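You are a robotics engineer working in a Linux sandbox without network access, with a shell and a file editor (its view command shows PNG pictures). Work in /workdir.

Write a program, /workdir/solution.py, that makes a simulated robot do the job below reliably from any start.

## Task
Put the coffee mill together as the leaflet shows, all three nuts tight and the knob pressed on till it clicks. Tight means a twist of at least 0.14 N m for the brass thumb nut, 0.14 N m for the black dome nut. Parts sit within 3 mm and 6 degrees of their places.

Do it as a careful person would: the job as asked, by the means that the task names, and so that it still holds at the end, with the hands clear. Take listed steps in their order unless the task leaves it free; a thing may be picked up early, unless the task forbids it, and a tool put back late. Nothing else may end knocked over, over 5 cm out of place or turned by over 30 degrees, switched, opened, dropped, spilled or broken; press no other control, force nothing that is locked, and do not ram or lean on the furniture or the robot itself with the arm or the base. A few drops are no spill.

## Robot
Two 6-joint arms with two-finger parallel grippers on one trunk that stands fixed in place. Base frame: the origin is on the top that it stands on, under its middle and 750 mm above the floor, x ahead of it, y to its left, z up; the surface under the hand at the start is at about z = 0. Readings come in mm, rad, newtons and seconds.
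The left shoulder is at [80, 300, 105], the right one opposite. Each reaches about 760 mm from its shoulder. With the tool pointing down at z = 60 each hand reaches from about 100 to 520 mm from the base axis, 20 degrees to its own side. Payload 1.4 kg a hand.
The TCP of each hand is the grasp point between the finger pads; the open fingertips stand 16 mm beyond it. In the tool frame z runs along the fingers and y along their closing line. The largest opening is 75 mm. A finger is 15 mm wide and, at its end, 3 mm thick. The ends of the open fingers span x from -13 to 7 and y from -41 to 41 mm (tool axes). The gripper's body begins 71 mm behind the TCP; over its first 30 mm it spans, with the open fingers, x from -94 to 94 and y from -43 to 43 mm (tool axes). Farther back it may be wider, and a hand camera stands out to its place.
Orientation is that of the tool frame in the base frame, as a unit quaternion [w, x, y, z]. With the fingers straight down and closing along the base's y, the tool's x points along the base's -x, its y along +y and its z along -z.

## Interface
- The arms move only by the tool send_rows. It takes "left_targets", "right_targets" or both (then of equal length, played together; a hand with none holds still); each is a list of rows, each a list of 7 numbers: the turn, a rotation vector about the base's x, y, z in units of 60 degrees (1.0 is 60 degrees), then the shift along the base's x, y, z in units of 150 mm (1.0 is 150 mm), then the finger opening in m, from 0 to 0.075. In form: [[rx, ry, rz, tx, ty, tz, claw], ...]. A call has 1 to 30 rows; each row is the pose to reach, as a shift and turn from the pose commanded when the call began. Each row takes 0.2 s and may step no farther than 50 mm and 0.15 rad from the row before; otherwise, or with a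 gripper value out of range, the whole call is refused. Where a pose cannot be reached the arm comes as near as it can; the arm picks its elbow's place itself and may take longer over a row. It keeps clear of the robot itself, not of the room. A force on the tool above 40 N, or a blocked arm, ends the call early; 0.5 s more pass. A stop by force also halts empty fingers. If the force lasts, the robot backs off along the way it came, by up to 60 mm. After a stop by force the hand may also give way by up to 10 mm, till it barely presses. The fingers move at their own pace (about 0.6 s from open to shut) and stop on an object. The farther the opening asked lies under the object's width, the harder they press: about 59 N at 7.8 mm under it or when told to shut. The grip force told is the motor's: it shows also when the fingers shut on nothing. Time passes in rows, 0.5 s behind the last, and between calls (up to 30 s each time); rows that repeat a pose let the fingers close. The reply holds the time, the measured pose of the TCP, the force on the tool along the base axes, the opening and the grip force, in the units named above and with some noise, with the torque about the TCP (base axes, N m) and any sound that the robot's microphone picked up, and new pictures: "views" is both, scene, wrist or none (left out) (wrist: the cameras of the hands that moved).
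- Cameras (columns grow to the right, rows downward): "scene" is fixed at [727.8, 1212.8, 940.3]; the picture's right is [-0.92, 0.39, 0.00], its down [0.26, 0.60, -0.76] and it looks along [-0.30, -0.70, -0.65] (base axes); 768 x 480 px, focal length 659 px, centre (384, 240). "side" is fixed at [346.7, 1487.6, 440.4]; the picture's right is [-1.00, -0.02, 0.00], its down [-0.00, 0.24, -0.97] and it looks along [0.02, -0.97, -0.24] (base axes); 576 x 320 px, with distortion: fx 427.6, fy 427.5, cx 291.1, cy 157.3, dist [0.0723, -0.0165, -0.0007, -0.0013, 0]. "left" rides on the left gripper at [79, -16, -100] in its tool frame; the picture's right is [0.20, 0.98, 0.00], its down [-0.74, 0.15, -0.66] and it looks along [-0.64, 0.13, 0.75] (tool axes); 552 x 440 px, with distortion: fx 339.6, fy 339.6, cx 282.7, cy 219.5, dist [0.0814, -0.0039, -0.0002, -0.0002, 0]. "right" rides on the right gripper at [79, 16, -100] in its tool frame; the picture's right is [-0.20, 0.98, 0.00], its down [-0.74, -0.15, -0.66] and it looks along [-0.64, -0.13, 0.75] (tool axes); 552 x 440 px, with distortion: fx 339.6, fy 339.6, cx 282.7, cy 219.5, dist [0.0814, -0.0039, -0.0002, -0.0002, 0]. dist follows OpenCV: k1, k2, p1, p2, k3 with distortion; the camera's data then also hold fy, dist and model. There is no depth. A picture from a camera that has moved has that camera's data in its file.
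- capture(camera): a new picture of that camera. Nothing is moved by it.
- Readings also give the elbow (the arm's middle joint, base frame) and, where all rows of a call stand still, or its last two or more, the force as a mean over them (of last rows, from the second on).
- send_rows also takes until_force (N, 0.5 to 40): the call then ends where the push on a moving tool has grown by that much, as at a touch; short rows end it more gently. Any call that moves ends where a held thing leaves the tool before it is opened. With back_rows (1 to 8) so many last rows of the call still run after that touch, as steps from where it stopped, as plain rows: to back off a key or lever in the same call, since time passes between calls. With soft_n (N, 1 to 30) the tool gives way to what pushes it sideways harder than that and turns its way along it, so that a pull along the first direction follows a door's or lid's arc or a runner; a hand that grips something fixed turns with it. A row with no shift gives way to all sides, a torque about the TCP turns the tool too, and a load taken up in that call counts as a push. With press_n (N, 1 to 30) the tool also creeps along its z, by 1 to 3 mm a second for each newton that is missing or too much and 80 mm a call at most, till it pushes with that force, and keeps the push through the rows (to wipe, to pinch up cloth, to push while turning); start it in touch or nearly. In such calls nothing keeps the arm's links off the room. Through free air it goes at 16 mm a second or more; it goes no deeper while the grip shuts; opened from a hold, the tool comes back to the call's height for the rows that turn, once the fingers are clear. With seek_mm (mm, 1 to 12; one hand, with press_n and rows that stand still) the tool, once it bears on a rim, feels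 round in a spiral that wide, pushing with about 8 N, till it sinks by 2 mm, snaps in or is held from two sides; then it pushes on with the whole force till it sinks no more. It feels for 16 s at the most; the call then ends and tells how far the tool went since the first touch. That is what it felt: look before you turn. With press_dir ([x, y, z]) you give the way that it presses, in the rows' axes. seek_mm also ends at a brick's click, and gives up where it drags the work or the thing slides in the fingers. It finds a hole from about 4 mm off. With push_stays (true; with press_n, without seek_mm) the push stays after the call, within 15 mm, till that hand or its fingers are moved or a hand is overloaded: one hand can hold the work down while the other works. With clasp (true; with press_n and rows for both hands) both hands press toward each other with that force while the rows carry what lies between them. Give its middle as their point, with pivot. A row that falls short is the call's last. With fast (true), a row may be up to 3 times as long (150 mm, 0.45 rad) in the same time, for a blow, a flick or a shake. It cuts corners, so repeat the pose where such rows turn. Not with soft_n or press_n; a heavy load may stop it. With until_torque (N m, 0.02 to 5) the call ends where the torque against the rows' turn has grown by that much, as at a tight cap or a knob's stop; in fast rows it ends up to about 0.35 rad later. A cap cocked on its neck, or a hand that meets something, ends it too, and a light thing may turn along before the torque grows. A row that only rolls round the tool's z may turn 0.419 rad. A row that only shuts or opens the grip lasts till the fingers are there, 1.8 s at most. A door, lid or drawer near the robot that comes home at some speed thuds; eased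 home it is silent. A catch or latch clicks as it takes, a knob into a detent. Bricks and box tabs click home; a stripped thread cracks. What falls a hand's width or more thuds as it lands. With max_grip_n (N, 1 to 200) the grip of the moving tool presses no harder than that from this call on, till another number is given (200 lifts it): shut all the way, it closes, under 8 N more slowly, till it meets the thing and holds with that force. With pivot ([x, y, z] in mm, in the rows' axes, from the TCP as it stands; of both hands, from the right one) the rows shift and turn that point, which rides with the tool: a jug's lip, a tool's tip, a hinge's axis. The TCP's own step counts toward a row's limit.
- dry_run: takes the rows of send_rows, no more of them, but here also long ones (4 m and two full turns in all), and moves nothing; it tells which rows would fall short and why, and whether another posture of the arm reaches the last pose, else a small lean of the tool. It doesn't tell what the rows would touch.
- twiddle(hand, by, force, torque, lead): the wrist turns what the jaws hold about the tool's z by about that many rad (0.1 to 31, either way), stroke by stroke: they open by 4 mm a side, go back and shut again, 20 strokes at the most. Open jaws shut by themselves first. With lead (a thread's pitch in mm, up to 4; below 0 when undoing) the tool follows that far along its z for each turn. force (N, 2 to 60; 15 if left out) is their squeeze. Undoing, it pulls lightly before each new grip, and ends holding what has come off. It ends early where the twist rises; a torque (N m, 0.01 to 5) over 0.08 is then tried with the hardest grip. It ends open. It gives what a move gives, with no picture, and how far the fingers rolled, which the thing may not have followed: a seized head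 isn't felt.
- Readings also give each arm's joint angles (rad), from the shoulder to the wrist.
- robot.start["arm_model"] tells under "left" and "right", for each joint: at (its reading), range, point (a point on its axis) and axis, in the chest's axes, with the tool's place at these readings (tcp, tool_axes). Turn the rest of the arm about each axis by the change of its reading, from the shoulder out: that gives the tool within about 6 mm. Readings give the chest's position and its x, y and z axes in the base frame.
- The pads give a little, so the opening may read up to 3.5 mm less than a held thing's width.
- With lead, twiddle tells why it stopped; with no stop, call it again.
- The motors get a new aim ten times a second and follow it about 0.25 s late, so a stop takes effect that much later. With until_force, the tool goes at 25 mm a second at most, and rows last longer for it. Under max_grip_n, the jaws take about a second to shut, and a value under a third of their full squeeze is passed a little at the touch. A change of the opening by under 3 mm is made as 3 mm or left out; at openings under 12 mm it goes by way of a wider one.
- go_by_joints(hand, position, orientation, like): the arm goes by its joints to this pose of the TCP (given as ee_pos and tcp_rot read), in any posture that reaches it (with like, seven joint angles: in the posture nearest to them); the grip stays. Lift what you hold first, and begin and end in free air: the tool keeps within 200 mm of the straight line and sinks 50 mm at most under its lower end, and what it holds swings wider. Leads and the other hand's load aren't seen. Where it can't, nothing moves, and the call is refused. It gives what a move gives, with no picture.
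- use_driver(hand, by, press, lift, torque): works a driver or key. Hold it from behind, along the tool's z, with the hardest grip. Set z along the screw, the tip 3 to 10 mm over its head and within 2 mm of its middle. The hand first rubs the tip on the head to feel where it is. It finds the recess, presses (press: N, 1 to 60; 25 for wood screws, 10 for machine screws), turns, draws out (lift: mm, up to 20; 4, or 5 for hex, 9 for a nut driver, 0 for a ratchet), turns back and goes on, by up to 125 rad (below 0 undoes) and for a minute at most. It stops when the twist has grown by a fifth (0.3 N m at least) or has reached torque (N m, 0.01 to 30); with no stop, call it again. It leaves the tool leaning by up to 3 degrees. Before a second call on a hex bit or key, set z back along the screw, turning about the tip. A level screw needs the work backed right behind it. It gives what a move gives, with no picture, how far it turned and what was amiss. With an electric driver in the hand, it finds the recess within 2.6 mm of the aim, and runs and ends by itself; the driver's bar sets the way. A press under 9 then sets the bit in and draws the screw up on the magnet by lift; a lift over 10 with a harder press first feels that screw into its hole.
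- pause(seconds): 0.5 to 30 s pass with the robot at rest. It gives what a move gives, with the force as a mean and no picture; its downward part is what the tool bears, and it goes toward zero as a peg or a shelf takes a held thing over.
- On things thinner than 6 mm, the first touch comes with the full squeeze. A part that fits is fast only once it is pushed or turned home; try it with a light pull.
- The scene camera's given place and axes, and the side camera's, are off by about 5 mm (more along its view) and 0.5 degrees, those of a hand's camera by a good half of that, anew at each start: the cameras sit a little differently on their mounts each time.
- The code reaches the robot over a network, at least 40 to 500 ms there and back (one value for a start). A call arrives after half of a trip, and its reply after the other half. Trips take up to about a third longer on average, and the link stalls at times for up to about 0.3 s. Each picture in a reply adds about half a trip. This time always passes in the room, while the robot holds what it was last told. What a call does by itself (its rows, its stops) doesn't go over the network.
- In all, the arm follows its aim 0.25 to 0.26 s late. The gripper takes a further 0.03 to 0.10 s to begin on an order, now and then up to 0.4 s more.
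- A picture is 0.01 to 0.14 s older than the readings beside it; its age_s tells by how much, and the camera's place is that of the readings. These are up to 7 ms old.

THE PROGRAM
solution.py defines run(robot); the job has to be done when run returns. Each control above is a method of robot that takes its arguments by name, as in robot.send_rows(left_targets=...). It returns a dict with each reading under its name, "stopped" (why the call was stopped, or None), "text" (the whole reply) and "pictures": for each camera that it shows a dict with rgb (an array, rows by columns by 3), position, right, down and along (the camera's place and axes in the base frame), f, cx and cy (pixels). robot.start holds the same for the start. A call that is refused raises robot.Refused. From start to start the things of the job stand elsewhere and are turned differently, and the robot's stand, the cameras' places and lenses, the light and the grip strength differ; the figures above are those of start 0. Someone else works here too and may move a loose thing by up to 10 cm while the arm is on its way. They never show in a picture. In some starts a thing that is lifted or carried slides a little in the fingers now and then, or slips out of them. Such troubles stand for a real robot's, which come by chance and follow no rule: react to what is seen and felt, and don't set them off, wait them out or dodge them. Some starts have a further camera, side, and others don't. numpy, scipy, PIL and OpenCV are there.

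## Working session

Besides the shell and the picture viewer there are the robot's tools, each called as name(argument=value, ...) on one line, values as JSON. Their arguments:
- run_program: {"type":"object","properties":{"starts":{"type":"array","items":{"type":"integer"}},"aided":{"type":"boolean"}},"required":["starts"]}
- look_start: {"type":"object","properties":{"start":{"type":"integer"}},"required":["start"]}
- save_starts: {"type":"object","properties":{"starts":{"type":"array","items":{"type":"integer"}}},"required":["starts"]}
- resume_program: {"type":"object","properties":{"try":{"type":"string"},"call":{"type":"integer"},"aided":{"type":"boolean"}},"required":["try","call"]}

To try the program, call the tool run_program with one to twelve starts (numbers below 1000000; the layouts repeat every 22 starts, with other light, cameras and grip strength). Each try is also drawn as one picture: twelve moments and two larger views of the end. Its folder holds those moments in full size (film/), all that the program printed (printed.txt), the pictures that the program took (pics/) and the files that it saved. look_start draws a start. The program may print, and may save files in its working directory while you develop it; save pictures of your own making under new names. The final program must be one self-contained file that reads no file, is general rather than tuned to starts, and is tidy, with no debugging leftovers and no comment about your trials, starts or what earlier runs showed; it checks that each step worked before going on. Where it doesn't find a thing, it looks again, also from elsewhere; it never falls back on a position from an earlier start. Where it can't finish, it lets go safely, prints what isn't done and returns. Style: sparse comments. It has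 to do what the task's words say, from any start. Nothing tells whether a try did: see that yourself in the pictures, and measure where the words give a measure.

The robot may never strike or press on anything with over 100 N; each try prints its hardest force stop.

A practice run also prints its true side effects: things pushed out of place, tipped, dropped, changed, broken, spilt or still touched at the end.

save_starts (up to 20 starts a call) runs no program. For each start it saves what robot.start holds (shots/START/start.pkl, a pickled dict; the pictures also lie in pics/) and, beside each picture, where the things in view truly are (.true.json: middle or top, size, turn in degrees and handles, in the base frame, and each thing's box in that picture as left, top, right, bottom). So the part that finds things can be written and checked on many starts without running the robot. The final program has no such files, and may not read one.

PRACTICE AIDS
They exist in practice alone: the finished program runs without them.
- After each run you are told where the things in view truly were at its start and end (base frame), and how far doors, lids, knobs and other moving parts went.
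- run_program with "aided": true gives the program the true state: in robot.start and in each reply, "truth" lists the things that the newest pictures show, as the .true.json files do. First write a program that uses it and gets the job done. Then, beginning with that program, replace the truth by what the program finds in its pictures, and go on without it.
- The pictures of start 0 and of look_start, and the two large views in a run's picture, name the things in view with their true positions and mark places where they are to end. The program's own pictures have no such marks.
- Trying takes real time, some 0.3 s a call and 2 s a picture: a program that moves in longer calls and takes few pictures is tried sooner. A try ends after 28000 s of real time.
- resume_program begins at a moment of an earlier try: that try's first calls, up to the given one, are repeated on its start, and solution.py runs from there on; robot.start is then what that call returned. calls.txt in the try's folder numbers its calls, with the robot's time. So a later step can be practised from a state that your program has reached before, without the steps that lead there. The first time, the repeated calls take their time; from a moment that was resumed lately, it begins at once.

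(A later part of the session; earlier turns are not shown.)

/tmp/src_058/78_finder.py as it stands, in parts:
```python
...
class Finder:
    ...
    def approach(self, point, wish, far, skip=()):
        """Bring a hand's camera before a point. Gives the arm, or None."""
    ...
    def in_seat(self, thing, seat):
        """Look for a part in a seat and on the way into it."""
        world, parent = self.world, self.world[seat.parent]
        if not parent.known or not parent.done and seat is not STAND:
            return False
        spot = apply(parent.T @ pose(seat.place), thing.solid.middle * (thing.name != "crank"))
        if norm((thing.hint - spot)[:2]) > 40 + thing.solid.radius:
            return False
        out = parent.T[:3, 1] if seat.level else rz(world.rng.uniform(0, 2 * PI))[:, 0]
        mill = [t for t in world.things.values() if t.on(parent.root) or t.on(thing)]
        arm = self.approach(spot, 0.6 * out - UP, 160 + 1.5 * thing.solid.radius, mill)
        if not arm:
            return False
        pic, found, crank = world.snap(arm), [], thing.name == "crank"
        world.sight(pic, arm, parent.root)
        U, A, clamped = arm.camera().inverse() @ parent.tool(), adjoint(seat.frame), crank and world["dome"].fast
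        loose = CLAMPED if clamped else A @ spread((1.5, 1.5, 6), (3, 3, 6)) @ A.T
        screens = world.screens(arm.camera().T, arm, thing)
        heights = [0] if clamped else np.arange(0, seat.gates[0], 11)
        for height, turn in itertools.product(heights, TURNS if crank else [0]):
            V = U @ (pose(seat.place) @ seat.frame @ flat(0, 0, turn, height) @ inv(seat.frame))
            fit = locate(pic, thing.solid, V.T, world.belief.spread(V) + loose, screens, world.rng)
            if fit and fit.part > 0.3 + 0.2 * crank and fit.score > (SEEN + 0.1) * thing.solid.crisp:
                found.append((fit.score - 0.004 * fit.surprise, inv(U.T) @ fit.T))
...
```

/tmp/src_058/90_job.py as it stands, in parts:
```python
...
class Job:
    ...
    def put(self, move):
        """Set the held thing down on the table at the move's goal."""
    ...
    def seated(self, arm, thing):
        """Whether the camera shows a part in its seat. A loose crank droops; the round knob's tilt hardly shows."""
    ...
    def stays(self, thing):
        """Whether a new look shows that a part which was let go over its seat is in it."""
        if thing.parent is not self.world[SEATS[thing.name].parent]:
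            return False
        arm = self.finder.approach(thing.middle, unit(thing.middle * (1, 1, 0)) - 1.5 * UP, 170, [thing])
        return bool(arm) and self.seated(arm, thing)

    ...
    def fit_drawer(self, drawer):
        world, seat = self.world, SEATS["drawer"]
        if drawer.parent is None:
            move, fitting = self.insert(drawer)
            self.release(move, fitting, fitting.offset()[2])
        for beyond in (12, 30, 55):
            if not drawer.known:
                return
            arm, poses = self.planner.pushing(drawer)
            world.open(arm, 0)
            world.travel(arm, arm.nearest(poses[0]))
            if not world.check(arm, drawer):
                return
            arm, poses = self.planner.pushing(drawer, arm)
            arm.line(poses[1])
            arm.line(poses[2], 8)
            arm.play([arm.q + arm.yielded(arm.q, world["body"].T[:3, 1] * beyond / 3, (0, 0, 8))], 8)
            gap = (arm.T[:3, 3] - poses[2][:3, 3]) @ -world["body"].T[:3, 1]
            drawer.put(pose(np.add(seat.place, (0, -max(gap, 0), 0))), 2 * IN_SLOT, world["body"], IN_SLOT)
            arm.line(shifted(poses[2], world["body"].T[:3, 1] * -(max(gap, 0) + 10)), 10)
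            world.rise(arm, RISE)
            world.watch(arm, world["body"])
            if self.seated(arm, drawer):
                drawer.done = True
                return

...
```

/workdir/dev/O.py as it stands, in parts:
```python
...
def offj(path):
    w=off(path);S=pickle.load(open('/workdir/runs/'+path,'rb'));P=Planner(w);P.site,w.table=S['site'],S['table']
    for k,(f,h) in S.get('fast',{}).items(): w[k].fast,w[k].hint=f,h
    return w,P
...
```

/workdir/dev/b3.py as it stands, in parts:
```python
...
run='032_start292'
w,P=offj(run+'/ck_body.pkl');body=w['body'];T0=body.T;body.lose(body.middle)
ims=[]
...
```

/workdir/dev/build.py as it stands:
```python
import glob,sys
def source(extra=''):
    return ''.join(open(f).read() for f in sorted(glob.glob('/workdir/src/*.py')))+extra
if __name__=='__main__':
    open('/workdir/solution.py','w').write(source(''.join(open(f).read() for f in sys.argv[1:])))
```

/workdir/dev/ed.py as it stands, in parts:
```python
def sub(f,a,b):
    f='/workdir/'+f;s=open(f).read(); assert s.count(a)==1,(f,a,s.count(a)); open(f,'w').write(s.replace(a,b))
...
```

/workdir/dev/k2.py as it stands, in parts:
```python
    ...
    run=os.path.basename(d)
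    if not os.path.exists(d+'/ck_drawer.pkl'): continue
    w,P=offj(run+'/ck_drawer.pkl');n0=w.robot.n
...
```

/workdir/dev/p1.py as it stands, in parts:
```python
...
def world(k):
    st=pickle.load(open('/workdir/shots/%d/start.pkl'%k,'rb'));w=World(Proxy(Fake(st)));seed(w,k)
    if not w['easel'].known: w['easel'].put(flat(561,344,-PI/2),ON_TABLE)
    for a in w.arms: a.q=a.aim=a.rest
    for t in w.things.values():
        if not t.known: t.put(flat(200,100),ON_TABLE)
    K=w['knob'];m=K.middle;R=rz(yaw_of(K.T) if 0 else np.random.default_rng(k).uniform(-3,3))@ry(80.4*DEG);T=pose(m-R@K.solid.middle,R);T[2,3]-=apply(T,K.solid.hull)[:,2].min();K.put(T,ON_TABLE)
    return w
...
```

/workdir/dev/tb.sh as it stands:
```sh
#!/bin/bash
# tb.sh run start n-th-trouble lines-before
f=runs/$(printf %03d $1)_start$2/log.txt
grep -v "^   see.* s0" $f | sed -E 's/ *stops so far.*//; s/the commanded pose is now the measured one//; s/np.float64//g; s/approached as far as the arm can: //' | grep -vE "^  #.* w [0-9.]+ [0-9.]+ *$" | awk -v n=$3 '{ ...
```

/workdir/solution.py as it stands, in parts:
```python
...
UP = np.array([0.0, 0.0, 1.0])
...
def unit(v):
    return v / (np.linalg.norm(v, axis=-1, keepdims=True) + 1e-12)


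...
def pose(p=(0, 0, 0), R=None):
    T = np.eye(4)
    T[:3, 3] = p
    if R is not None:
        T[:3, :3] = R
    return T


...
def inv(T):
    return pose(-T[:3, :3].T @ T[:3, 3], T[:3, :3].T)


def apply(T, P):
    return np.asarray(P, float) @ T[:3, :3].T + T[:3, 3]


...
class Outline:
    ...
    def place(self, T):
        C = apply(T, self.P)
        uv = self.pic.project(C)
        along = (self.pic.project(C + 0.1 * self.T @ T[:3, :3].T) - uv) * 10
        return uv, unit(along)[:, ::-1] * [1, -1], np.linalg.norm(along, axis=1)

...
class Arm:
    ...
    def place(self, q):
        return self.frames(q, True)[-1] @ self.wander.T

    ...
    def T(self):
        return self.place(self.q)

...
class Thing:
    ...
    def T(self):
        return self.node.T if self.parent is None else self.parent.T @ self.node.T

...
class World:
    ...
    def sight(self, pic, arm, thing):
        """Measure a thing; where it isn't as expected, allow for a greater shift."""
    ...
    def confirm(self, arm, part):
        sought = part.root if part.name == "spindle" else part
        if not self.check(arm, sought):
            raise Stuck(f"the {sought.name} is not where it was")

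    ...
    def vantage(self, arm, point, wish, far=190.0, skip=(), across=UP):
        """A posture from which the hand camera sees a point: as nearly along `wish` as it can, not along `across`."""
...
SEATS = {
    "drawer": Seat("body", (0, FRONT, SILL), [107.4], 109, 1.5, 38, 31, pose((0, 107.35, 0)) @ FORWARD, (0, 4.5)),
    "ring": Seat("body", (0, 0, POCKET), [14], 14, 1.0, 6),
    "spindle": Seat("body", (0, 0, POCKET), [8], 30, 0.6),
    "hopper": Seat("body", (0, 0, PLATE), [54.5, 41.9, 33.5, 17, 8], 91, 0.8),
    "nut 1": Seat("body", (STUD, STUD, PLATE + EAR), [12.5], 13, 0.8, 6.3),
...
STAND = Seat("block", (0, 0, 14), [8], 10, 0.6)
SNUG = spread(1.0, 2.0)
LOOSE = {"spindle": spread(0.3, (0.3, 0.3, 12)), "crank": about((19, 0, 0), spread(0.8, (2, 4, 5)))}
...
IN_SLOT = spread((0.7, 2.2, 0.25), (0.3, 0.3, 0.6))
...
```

View /workdir/view/a.png

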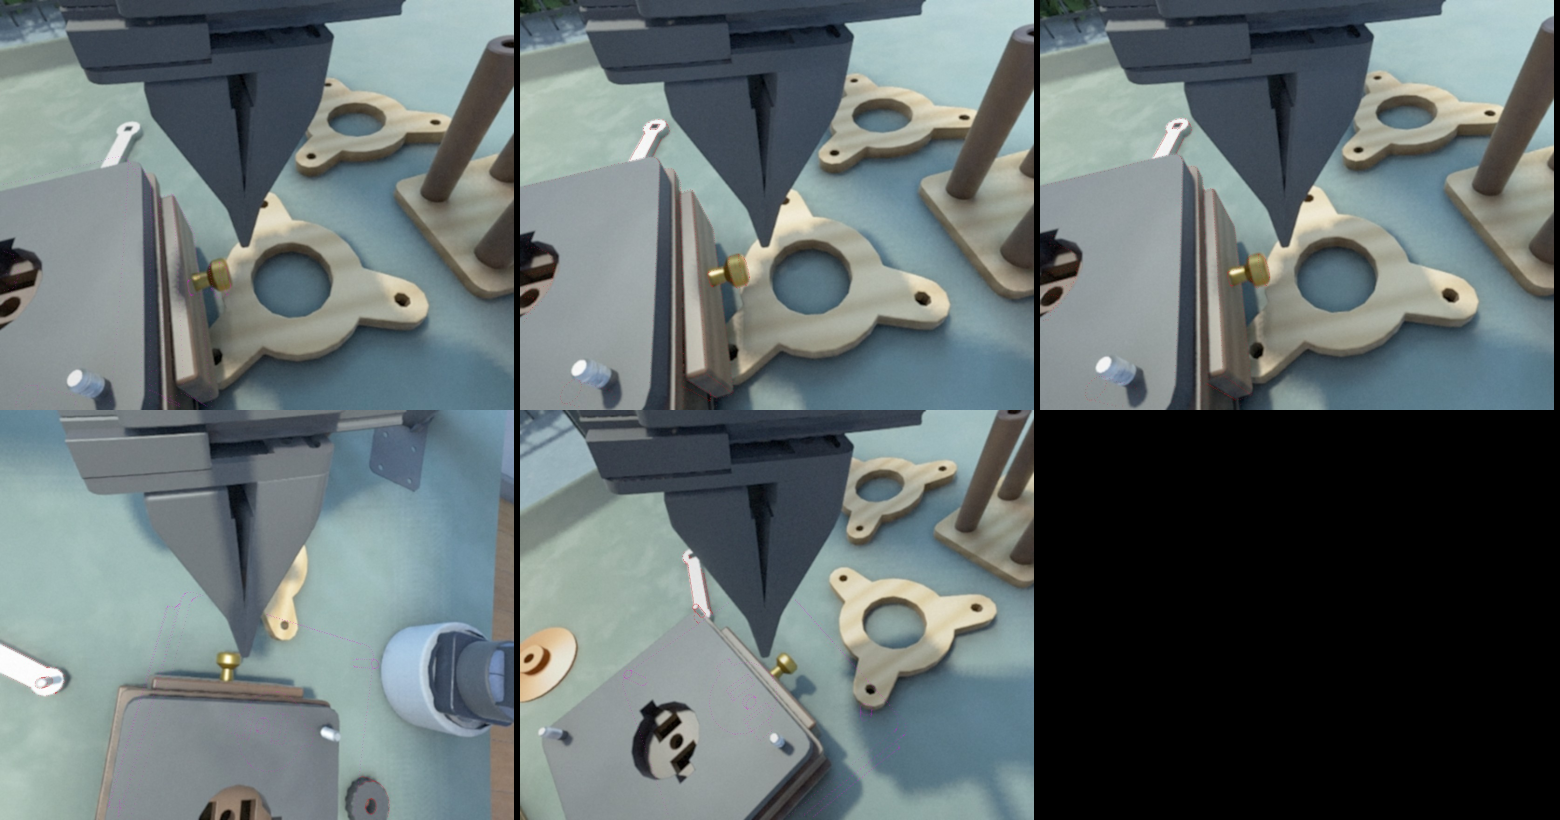

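```bash
cd /workdir; for d in runs/052_* runs/058_*; do echo -n "$(basename $d): "; grep "seated.*drawer" $d/log.txt | sed -E 's/.*\((np\.)?(True|False).*array\((\[[^]]*\]).*/\2\3/' | tr -d ' ' | tr '\n' ' '; grep "== CK" $d/log.txt | tail -1 | cut -c4-60; done; for n in 040 041 042 043 044 045 046 047 048 049 050 051; do echo -n "$n n=$(ls -d runs/${n}_* 2>/dev/null | wc -l) "; for d in runs/${n}_*; do grep "== CK" $d/log.txt 2>/dev/null| tail -1 | awk '{printf "%s/%s/%s ", $3,$5,$NF}'; done; echo; done; nproc; sed -n 46,75p src/75_planning.py
```

```text
052_start352: True[0.6,-1.44,0.4] CK end call 703 t 1366.9 real 2650
052_start353: True[-1.01,-1.61,-0.24] CK end call 743 t 1559.3 real 2871
052_start354: True[0.32,-1.81,-0.07] CK end call 1177 t 1826.6 real 3232
052_start355: True[0.78,-1.44,0.27] CK dome call 583 t 1293.8 real 2404
052_start356: True[0.61,-1.12,0.06] CK end call 714 t 1749.6 real 3141
052_start357: True[-0.41,-1.69,0.18] CK wheel call 484 t 1048.6 real 1710
052_start358: True[-0.56,-1.37,0.24] CK end call 745 t 1464.7 real 2675
052_start359: True[0.21,-1.38,-0.05] CK end call 658 t 1331.3 real 2594
052_start360: True[0.41,-1.13,-0.02] CK end call 688 t 1477.5 real 2656
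052_start361: True[-0.12,-1.66,-0.2] CK end call 860 t 1927.3 real 3361
052_start362: True[0.78,-1.29,0.07] CK end call 764 t 1470.8 real 2811
052_start363: True[-0.93,-1.92,0.13] CK end call 731 t 1738.6 real 2975
058_start364: True[-1.34,-1.69,-0.15] CK end call 721 t 1550.8 real 3316
058_start365: True[-0.93,-1.78,0.1] CK end call 727 t 1648.6 real 3454
058_start366: True[1.06,-2.12,-0.] CK end call 696 t 1433.4 real 3105
058_start367: True[0.65,-1.28,0.22] CK end call 1163 t 1688.9 real 3414
058_start368: True[-0.1,-1.86,-0.36] CK end call 688 t 1441.7 real 3266
058_start369: True[-0.33,-1.53,-0.08] CK end call 734 t 1492.1 real 3452
058_start370: False[5.3,-2.44,-0.07] False[4.83,-0.31,0.16] False[-0.35,18.18,0.35] CK body call 97 t 317.1 real 795
058_start371: True[-1.63,-1.9,-0.2] CK end call 896 t 1979.6 real 4514
058_start372: True[0.47,-1.16,0.11] CK end call 723 t 1536.9 real 3229
058_start373: False[-2.83,-1.23,-0.4] True[-1.58,-1.66,-0.13] CK end call 793 t 1933.8 real 4072
058_start376: True[-0.6,-1.69,-0.03] CK end call 759 t 1697.8 real 3830
058_start379: True[0.92,-1.76,-0.23] CK end call 719 t 1457.9 real 3419
040 n=1 end/1396/4223 
041 n=12 lid/462/1706 end/668/2642 crank/936/2742 end/682/2854 end/870/3238 end/863/3261 end/1037/3252 end/802/3134 end/726/2660 end/678/2708 end/794/3386 end/1172/4557 
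042 n=1 
043 n=1 
044 n=1 
045 n=1 
046 n=1 survey/466/7 
047 n=1 
048 n=1 
049 n=1 wheel/531/92 
050 n=1 survey/1095/454 
051 n=1 
2
    "spindle": [Hold(50, 9.8)],
    "hopper": [Hold(36.5, 18.8, ACROSS, gap=16)] + [
        Hold(36.5, 3.1, (a - 90, a + 90), 38.5 * rz(a * DEG)[:2, 0], 16, range(30, 61, 6), True)
        for a in (25, 40, 55, 125, 140, 155, 205, 220, 235, 305, 320, 335)],
    "nut": [Hold(4.5, 21.5, gap=16)],
    "lid": [Hold(7, 29.8)],
    "wheel": [Hold(1.5, 39, range(0, 360, 5), leans=STEEP)] + [
        Hold(1.5, 39, (a, a + 180), 4 * rz(a * DEG)[:2, 0], leans=STEEP, spare=True) for a in range(0, 360, 5)],
    "crank": [Hold(1, 23.3, (0, 15, -15, 180, 165, 195), gap=16), Hold(11, 5.9, at=(CRANK, 0), spare=True)] + [
        Hold(1, 14, (0, 180), (x, 0), 16, spare=True) for x in (35, 58)],
    "dome": [Hold(2.5, 21.4)],
    "knob": [Hold(22, 28.6), Hold(-6, 40, (0, 180), (0, 20), 16, range(-42, 49, 6), True, LYING)],
}
PUSHER = Hold(13, 0, (), (0, -31))
SEATS = {
    "drawer": Seat("body", (0, FRONT, SILL), [107.4], 109, 1.5, 38, 31, pose((0, 107.35, 0)) @ FORWARD, (0, 4.5)),
    "ring": Seat("body", (0, 0, POCKET), [14], 14, 1.0, 6),
    "spindle": Seat("body", (0, 0, POCKET), [8], 30, 0.6),
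    "hopper": Seat("body", (0, 0, PLATE), [54.5, 41.9, 33.5, 17, 8], 91, 0.8),
    "nut 1": Seat("body", (STUD, STUD, PLATE + EAR), [12.5], 13, 0.8, 6.3),
    "nut 2": Seat("body", (-STUD, -STUD, PLATE + EAR), [12.5], 13, 0.8, 6.3),
    "lid": Seat("spindle", (0, 0, 60), [45, 32.4, 24], 45, 0.6),
    "wheel": Seat("spindle", (0, 0, 74), [31, 18.4, 10], 31, 0.8),
    "crank": Seat("spindle", (0, 0, 84), [21, 8.4], 21, 0.6),
    "dome": Seat("spindle", (0, 0, 91.4), [13.6], 14, 0.8, 6.7),
    "knob": Seat("crank", (CRANK, 0, 7.4), [15.8], 16, 0.6, 10, 31),
}
STAND = Seat("block", (0, 0, 14), [8], 10, 0.6)
SNUG = spread(1.0, 2.0)
LOOSE = {"spindle": spread(0.3, (0.3, 0.3, 12)), "crank": about((19, 0, 0), spread(0.8, (2, 4, 5)))}
```

```bash
cd /workdir; dev/tb.sh 58 367 1 14 200; grep -E "drawer" runs/058_start371/log.txt | grep see# | tail -5 | cut -c1-120; grep -n "LOOSE\|^SNUG" src/*.py | head -4
```

```text
  stroke 127>-7 at -7 f15 True tq 0.11 h-0.0 w21.1
  stroke 127>-7 at -6 f15 True tq 0.07 h-0.4 w19.8
  #986 send t1395 n10 l [197.5, 55.3, 169.5] F [1.5, 1.1, 0.9] T [0.02, 0.05, -0.08] w 20.1 11.9 stopped in row 9 (left hand): the torque grew by the amount asked; 
  stroke 127>-7 at 31 f15 False tq 0.01 h-0.7 w20.1
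  #989 send t1401 n20 l [198.5, 53.4, 167.8] F [0.6, 2.1, -0.9] T [-0.04, 0.02, -0.03] w 19.5 53.9 stopped in row 4 (left hand): the torque grew by the amount asked; 
  stroke 127>-7 at 110 f200 False tq -0.03 h-0.7 w19.5
  #992 send t1406 n20 l [199.9, 52.9, 167.1] F [0.4, 1.6, -0.1] T [-0.1, -0.02, -0.03] w 19.5 53.8 stopped in row 6 (left hand): the torque grew by the amount asked; 
  stroke 127>-7 at 102 f200 False tq -0.03 h-0.8 w19.5
  #995 send t1410 n20 l [199.0, 53.5, 169.0] F [0.1, 0.4, 0.6] T [-0.04, 0.01, -0.05] w 20.8 54.2 stopped in row 3 (left hand): the torque grew by the amount asked; 
  stroke 127>-7 at 122 f200 False tq 0.00 h-0.8 w20.8
  tighten (True, 'dome', 'left', (-0.848048096156426))
   see#1001 wheel FAILED 0.39 p0.82 [ 0.3  0.1  2.   2.3 -0.2 -0.1]
  seated (np.False_, 'dome', array([-0.51, -0.5 ,  2.72]), 'tilt 3.0', None)
!! TROUBLE Stuck('the dome is not in its place') call 1001 work advance advance
   see#121 drawer s0.56 p0.14 inn [-0.1 -0.  -0.2 -0.2 -0.4  0.3] 
   see#122 drawer s0.57 p0.13 inn [ 0.2 -0.4 -0.1 -0.6 -0.3  0.2] 
   see#516 drawer s0.62 p0.23 inn [ 0.6 -1.5  0.1 -0.9 -0.2 -0.8] 
   see#526 drawer s0.59 p0.25 inn [ 0.2 -1.  -0.1 -0.6  0.  -0.4] 
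   see#527 drawer s0.60 p0.25 inn [ 0.3 -0.6 -0.2 -0.6  0.  -0.4] 
src/75_planning.py:74:SNUG = spread(1.0, 2.0)
src/75_planning.py:75:LOOSE = {"spindle": spread(0.3, (0.3, 0.3, 12)), "crank": about((19, 0, 0), spread(0.8, (2, 4, 5)))}
src/78_finder.py:254:                thing.put(T, SNUG, parent, LOOSE.get(thing.name, SNUG))
src/90_job.py:210:        thing.put(place, spread((0.6, 0.6, 0.4), (0.5, 0.5, 2)), fitting.parent, LOOSE.get(thing.name, SNUG))
```

```bash
cd /workdir; ls -l --time-style=full-iso runs/058_start37[01]/{start.pkl,film.png,log.txt,solution.py} runs/057_start354/film.png | cut -c25-120; sed -n '/def play/,/def follow/p;/def yielded/,/^$/p' src/50_arm.py; cat dev/V.py | head -80
```

```text
 1164668 1970-01-01 00:00:00.000000000 +0000 runs/057_start354/film.png
 1543369 1970-01-01 00:00:00.000000000 +0000 runs/058_start370/film.png
   36689 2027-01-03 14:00:09.540751602 +0000 runs/058_start370/log.txt
  169654 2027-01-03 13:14:11.215894223 +0000 runs/058_start370/solution.py
 3121479 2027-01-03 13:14:12.628650839 +0000 runs/058_start370/start.pkl
 1563512 1970-01-01 00:00:00.000000000 +0000 runs/058_start371/film.png
   53430 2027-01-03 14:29:47.836816598 +0000 runs/058_start371/log.txt
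  169654 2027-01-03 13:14:22.553491698 +0000 runs/058_start371/solution.py
 3121477 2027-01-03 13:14:25.784651320 +0000 runs/058_start371/start.pkl
    def play(self, aims, pace=40.0, **options):
        """Go through joint aims, at most `pace` mm a row."""
        rows, q = [], self.aim
        for goal in aims:
            n = max(1, math.ceil(norm((goal - q) * LEVER) / (1.5 * pace)))
            while True:
                way = [q + (goal - q) * k / n for k in range(n + 1)]
                poses = [self.forward(v) for v in way]
                steps = np.array([twist(a, b) for a, b in zip(poses, poses[1:])])
                worst = max(np.linalg.norm(steps[:, :3], axis=1).max() / pace,
                            np.linalg.norm(steps[:, 3:], axis=1).max() / min(0.14, 0.04 + pace / 100))
                if worst <= 1:
                    break
                n = max(n + 1, math.ceil(n * worst))
            rows, q = rows + way[1:], goal
        rows.append(rows[-1])
        return all(self.send(rows[k:k + 30], **options) for k in range(0, len(rows), 30))

    def lead(self, q):
        """How far the aim must lead the joints to bear the load."""
        return self.bias + (self.jacobian(q)[2] * self.load / STIFFNESS if self.load else 0)

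    def follow(self, path, pace=40.0, **options):
    def yielded(self, q, force, point):
        """How far the aim must lead the joints to press with this force at a point of the tool."""
        return force @ self.jacobian(q, apply(self.forward(q), point))[:3] / STIFFNESS

from O import *
import json,re,layouts
def pictures(run):
    """yield call number, camera name, Picture, arms' q"""
    d='/workdir/runs/'+run
    calls=[int(l.split()[0]) for l in open(d+'/calls.txt') if 'capture' in l]
    files=sorted(f for f in os.listdir(d+'/pics') if f.endswith('.png') and not f.startswith('000'))
    files.sort(key=lambda f:int(f.split('_')[0]))
    A=pickle.load(open(d+'/arm.pkl','rb'))
    for n,f in zip(calls,files):
        j=json.load(open(d+'/pics/'+f[:-3]+'json'));j['rgb']=cv2.imread(d+'/pics/'+f)[:,:,::-1]
        qs={a[1]:a[5] for a in A if a[0]<=n}
        yield n,f.split('_')[1][:-4],Picture(j),qs
def complete(w,layout):
    for x in layouts.LAY[layout]:
        n=TRUE.get(x['name'])
        if n in w.things and not w[n].known: w[n].put(shifted(true_pose(x,w[n].solid),(6,0,0)),spread(5,3))
def setq(w,qs):
    for a in w.arms: a.q=a.visited=qs.get(a.name,a.q);a.width=75
```

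```bash
cd /workdir; cat > dev/e59.py <<'E'
from ed import *
sub('src/90_job.py','''        if thing.parent is not self.world[SEATS[thing.name].parent]:
            return False
        arm = self.finder.approach(thing.middle, unit(thing.middle * (1, 1, 0)) - 1.5 * UP, 170, [thing])
''','''        parent = self.world[SEATS[thing.name].parent]
        if thing.parent is not parent:
            return False
        if thing.name == "drawer":
            arm = self.finder.approach(thing.middle, parent.T[:3, 1] - 1.5 * UP, 270, [thing, parent])
        else:
            arm = self.finder.approach(thing.middle, unit(thing.middle * (1, 1, 0)) - 1.5 * UP, 170, [thing])
''')
sub('src/90_job.py','for beyond in (12, 30, 55):','for beyond in (16, 30, 45):')
sub('src/90_job.py','''            if self.seated(arm, drawer):
''','''            if self.seated(arm, drawer) or self.stays(drawer):
''')
sub('src/78_finder.py','''        if not parent.known or not parent.done and seat is not STAND:
''','''        if not parent.known or not parent.done and parent.name in SEATS:
''')
sub('src/78_finder.py','''        world.sight(pic, arm, parent.root)
''','''        unmoved = world.sight(pic, arm, parent.root)
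''')
sub('src/78_finder.py','''                thing.put(T, SNUG, parent, LOOSE.get(thing.name, SNUG))
        return bool(found)
''','''                thing.put(T, SNUG, parent, LOOSE.get(thing.name, SNUG))
        elif not unmoved:
            world.confirm(arm, parent.root)
        return bool(found)
''')
E
cat dev/ed.py | head -20; (cd /workdir; PYTHONPATH=dev python dev/e59.py); diff -r /tmp/src_058 src; python dev/build.py; wc solution.py; awk 'length>120' solution.py | head; head -30 solution.py
```

```text
def sub(f,a,b):
    f='/workdir/'+f;s=open(f).read(); assert s.count(a)==1,(f,a,s.count(a)); open(f,'w').write(s.replace(a,b))
def between(f,a,b,new):
    f='/workdir/'+f;s=open(f).read(); i=s.index(a); j=s.index(b,i) if b else len(s); open(f,'w').write(s[:i]+new+s[j:])
diff -r /tmp/src_058/78_finder.py src/78_finder.py
228c228
<         if not parent.known or not parent.done and seat is not STAND:
---
>         if not parent.known or not parent.done and parent.name in SEATS:
239c239
<         world.sight(pic, arm, parent.root)
---
>         unmoved = world.sight(pic, arm, parent.root)
254a255,256
>         elif not unmoved:
>             world.confirm(arm, parent.root)
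diff -r /tmp/src_058/90_job.py src/90_job.py
225c225,226
<         if thing.parent is not self.world[SEATS[thing.name].parent]:
---
>         parent = self.world[SEATS[thing.name].parent]
>         if thing.parent is not parent:
227c228,231
<         arm = self.finder.approach(thing.middle, unit(thing.middle * (1, 1, 0)) - 1.5 * UP, 170, [thing])
---
>         if thing.name == "drawer":
>             arm = self.finder.approach(thing.middle, parent.T[:3, 1] - 1.5 * UP, 270, [thing, parent])
>         else:
>             arm = self.finder.approach(thing.middle, unit(thing.middle * (1, 1, 0)) - 1.5 * UP, 170, [thing])
242c246
<         for beyond in (12, 30, 55):
---
>         for beyond in (16, 30, 45):
259c263
<             if self.seated(arm, drawer):
---
>             if self.seated(arm, drawer) or self.stays(drawer):
  3147  20059 158479 solution.py
"""Assemble the coffee mill: find the parts by their outlines, then fit them in the leaflet's order."""
import functools
import itertools
import math
import re

import cv2
import numpy as np
from scipy import ndimage
from scipy.optimize import least_squares
from scipy.spatial import ConvexHull
from scipy.spatial.distance import cdist
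from scipy.spatial.transform import Rotation

# ---------------------------------------------------------------- geometry (mm, rad)

PI = math.pi
DEG = PI / 180
UP = np.array([0.0, 0.0, 1.0])


def vec(*v):
    return np.array(v, float)


def norm(v):
    return math.sqrt(np.dot(v, v))


def unit(v):
```

```bash
cd /workdir/dev; cat > t59.py <<'E'
from V import *
for r in ('058_start364','058_start371','058_start373','058_start370'):
    w,P=offj(r+('/ck_body.pkl' if '370' in r else '/ck_drawer.pkl'))
    d,b=w['drawer'],w['body']
    d.put(pose(SEATS['drawer'].place),IN_SLOT,b,IN_SLOT)
    for arm in w.arms:
        q=w.vantage(arm,d.middle,b.T[:3,1]-1.5*UP,270,[d,b])
        print(r,arm.name,None if q is None else np.round(apply(inv(b.T),(arm.place(q)@arm.mount.T)[:3,3])))
E
timeout 100 python t59.py; cd ..; python dev/build.py; python -c "import solution; print('ok')"; grep -n "TROUBLE\|pickle\|open(" solution.py | grep -v "def open\|world.open"; cp solution.py /tmp/final_059.py; rm -rf /tmp/src_059; cp -r src /tmp/src_059
```

```text
058_start364 left [ 10. -74. 299.]
058_start364 right [-89. -20. 325.]
058_start371 left [   1. -183.  265.]
058_start371 right [104.  17. 299.]
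058_start373 left [  9. -55. 302.]
058_start373 right [ 74. 148. 257.]
058_start370 left [   8. -166.  264.]
058_start370 right [  -4. -189.  276.]
ok
```

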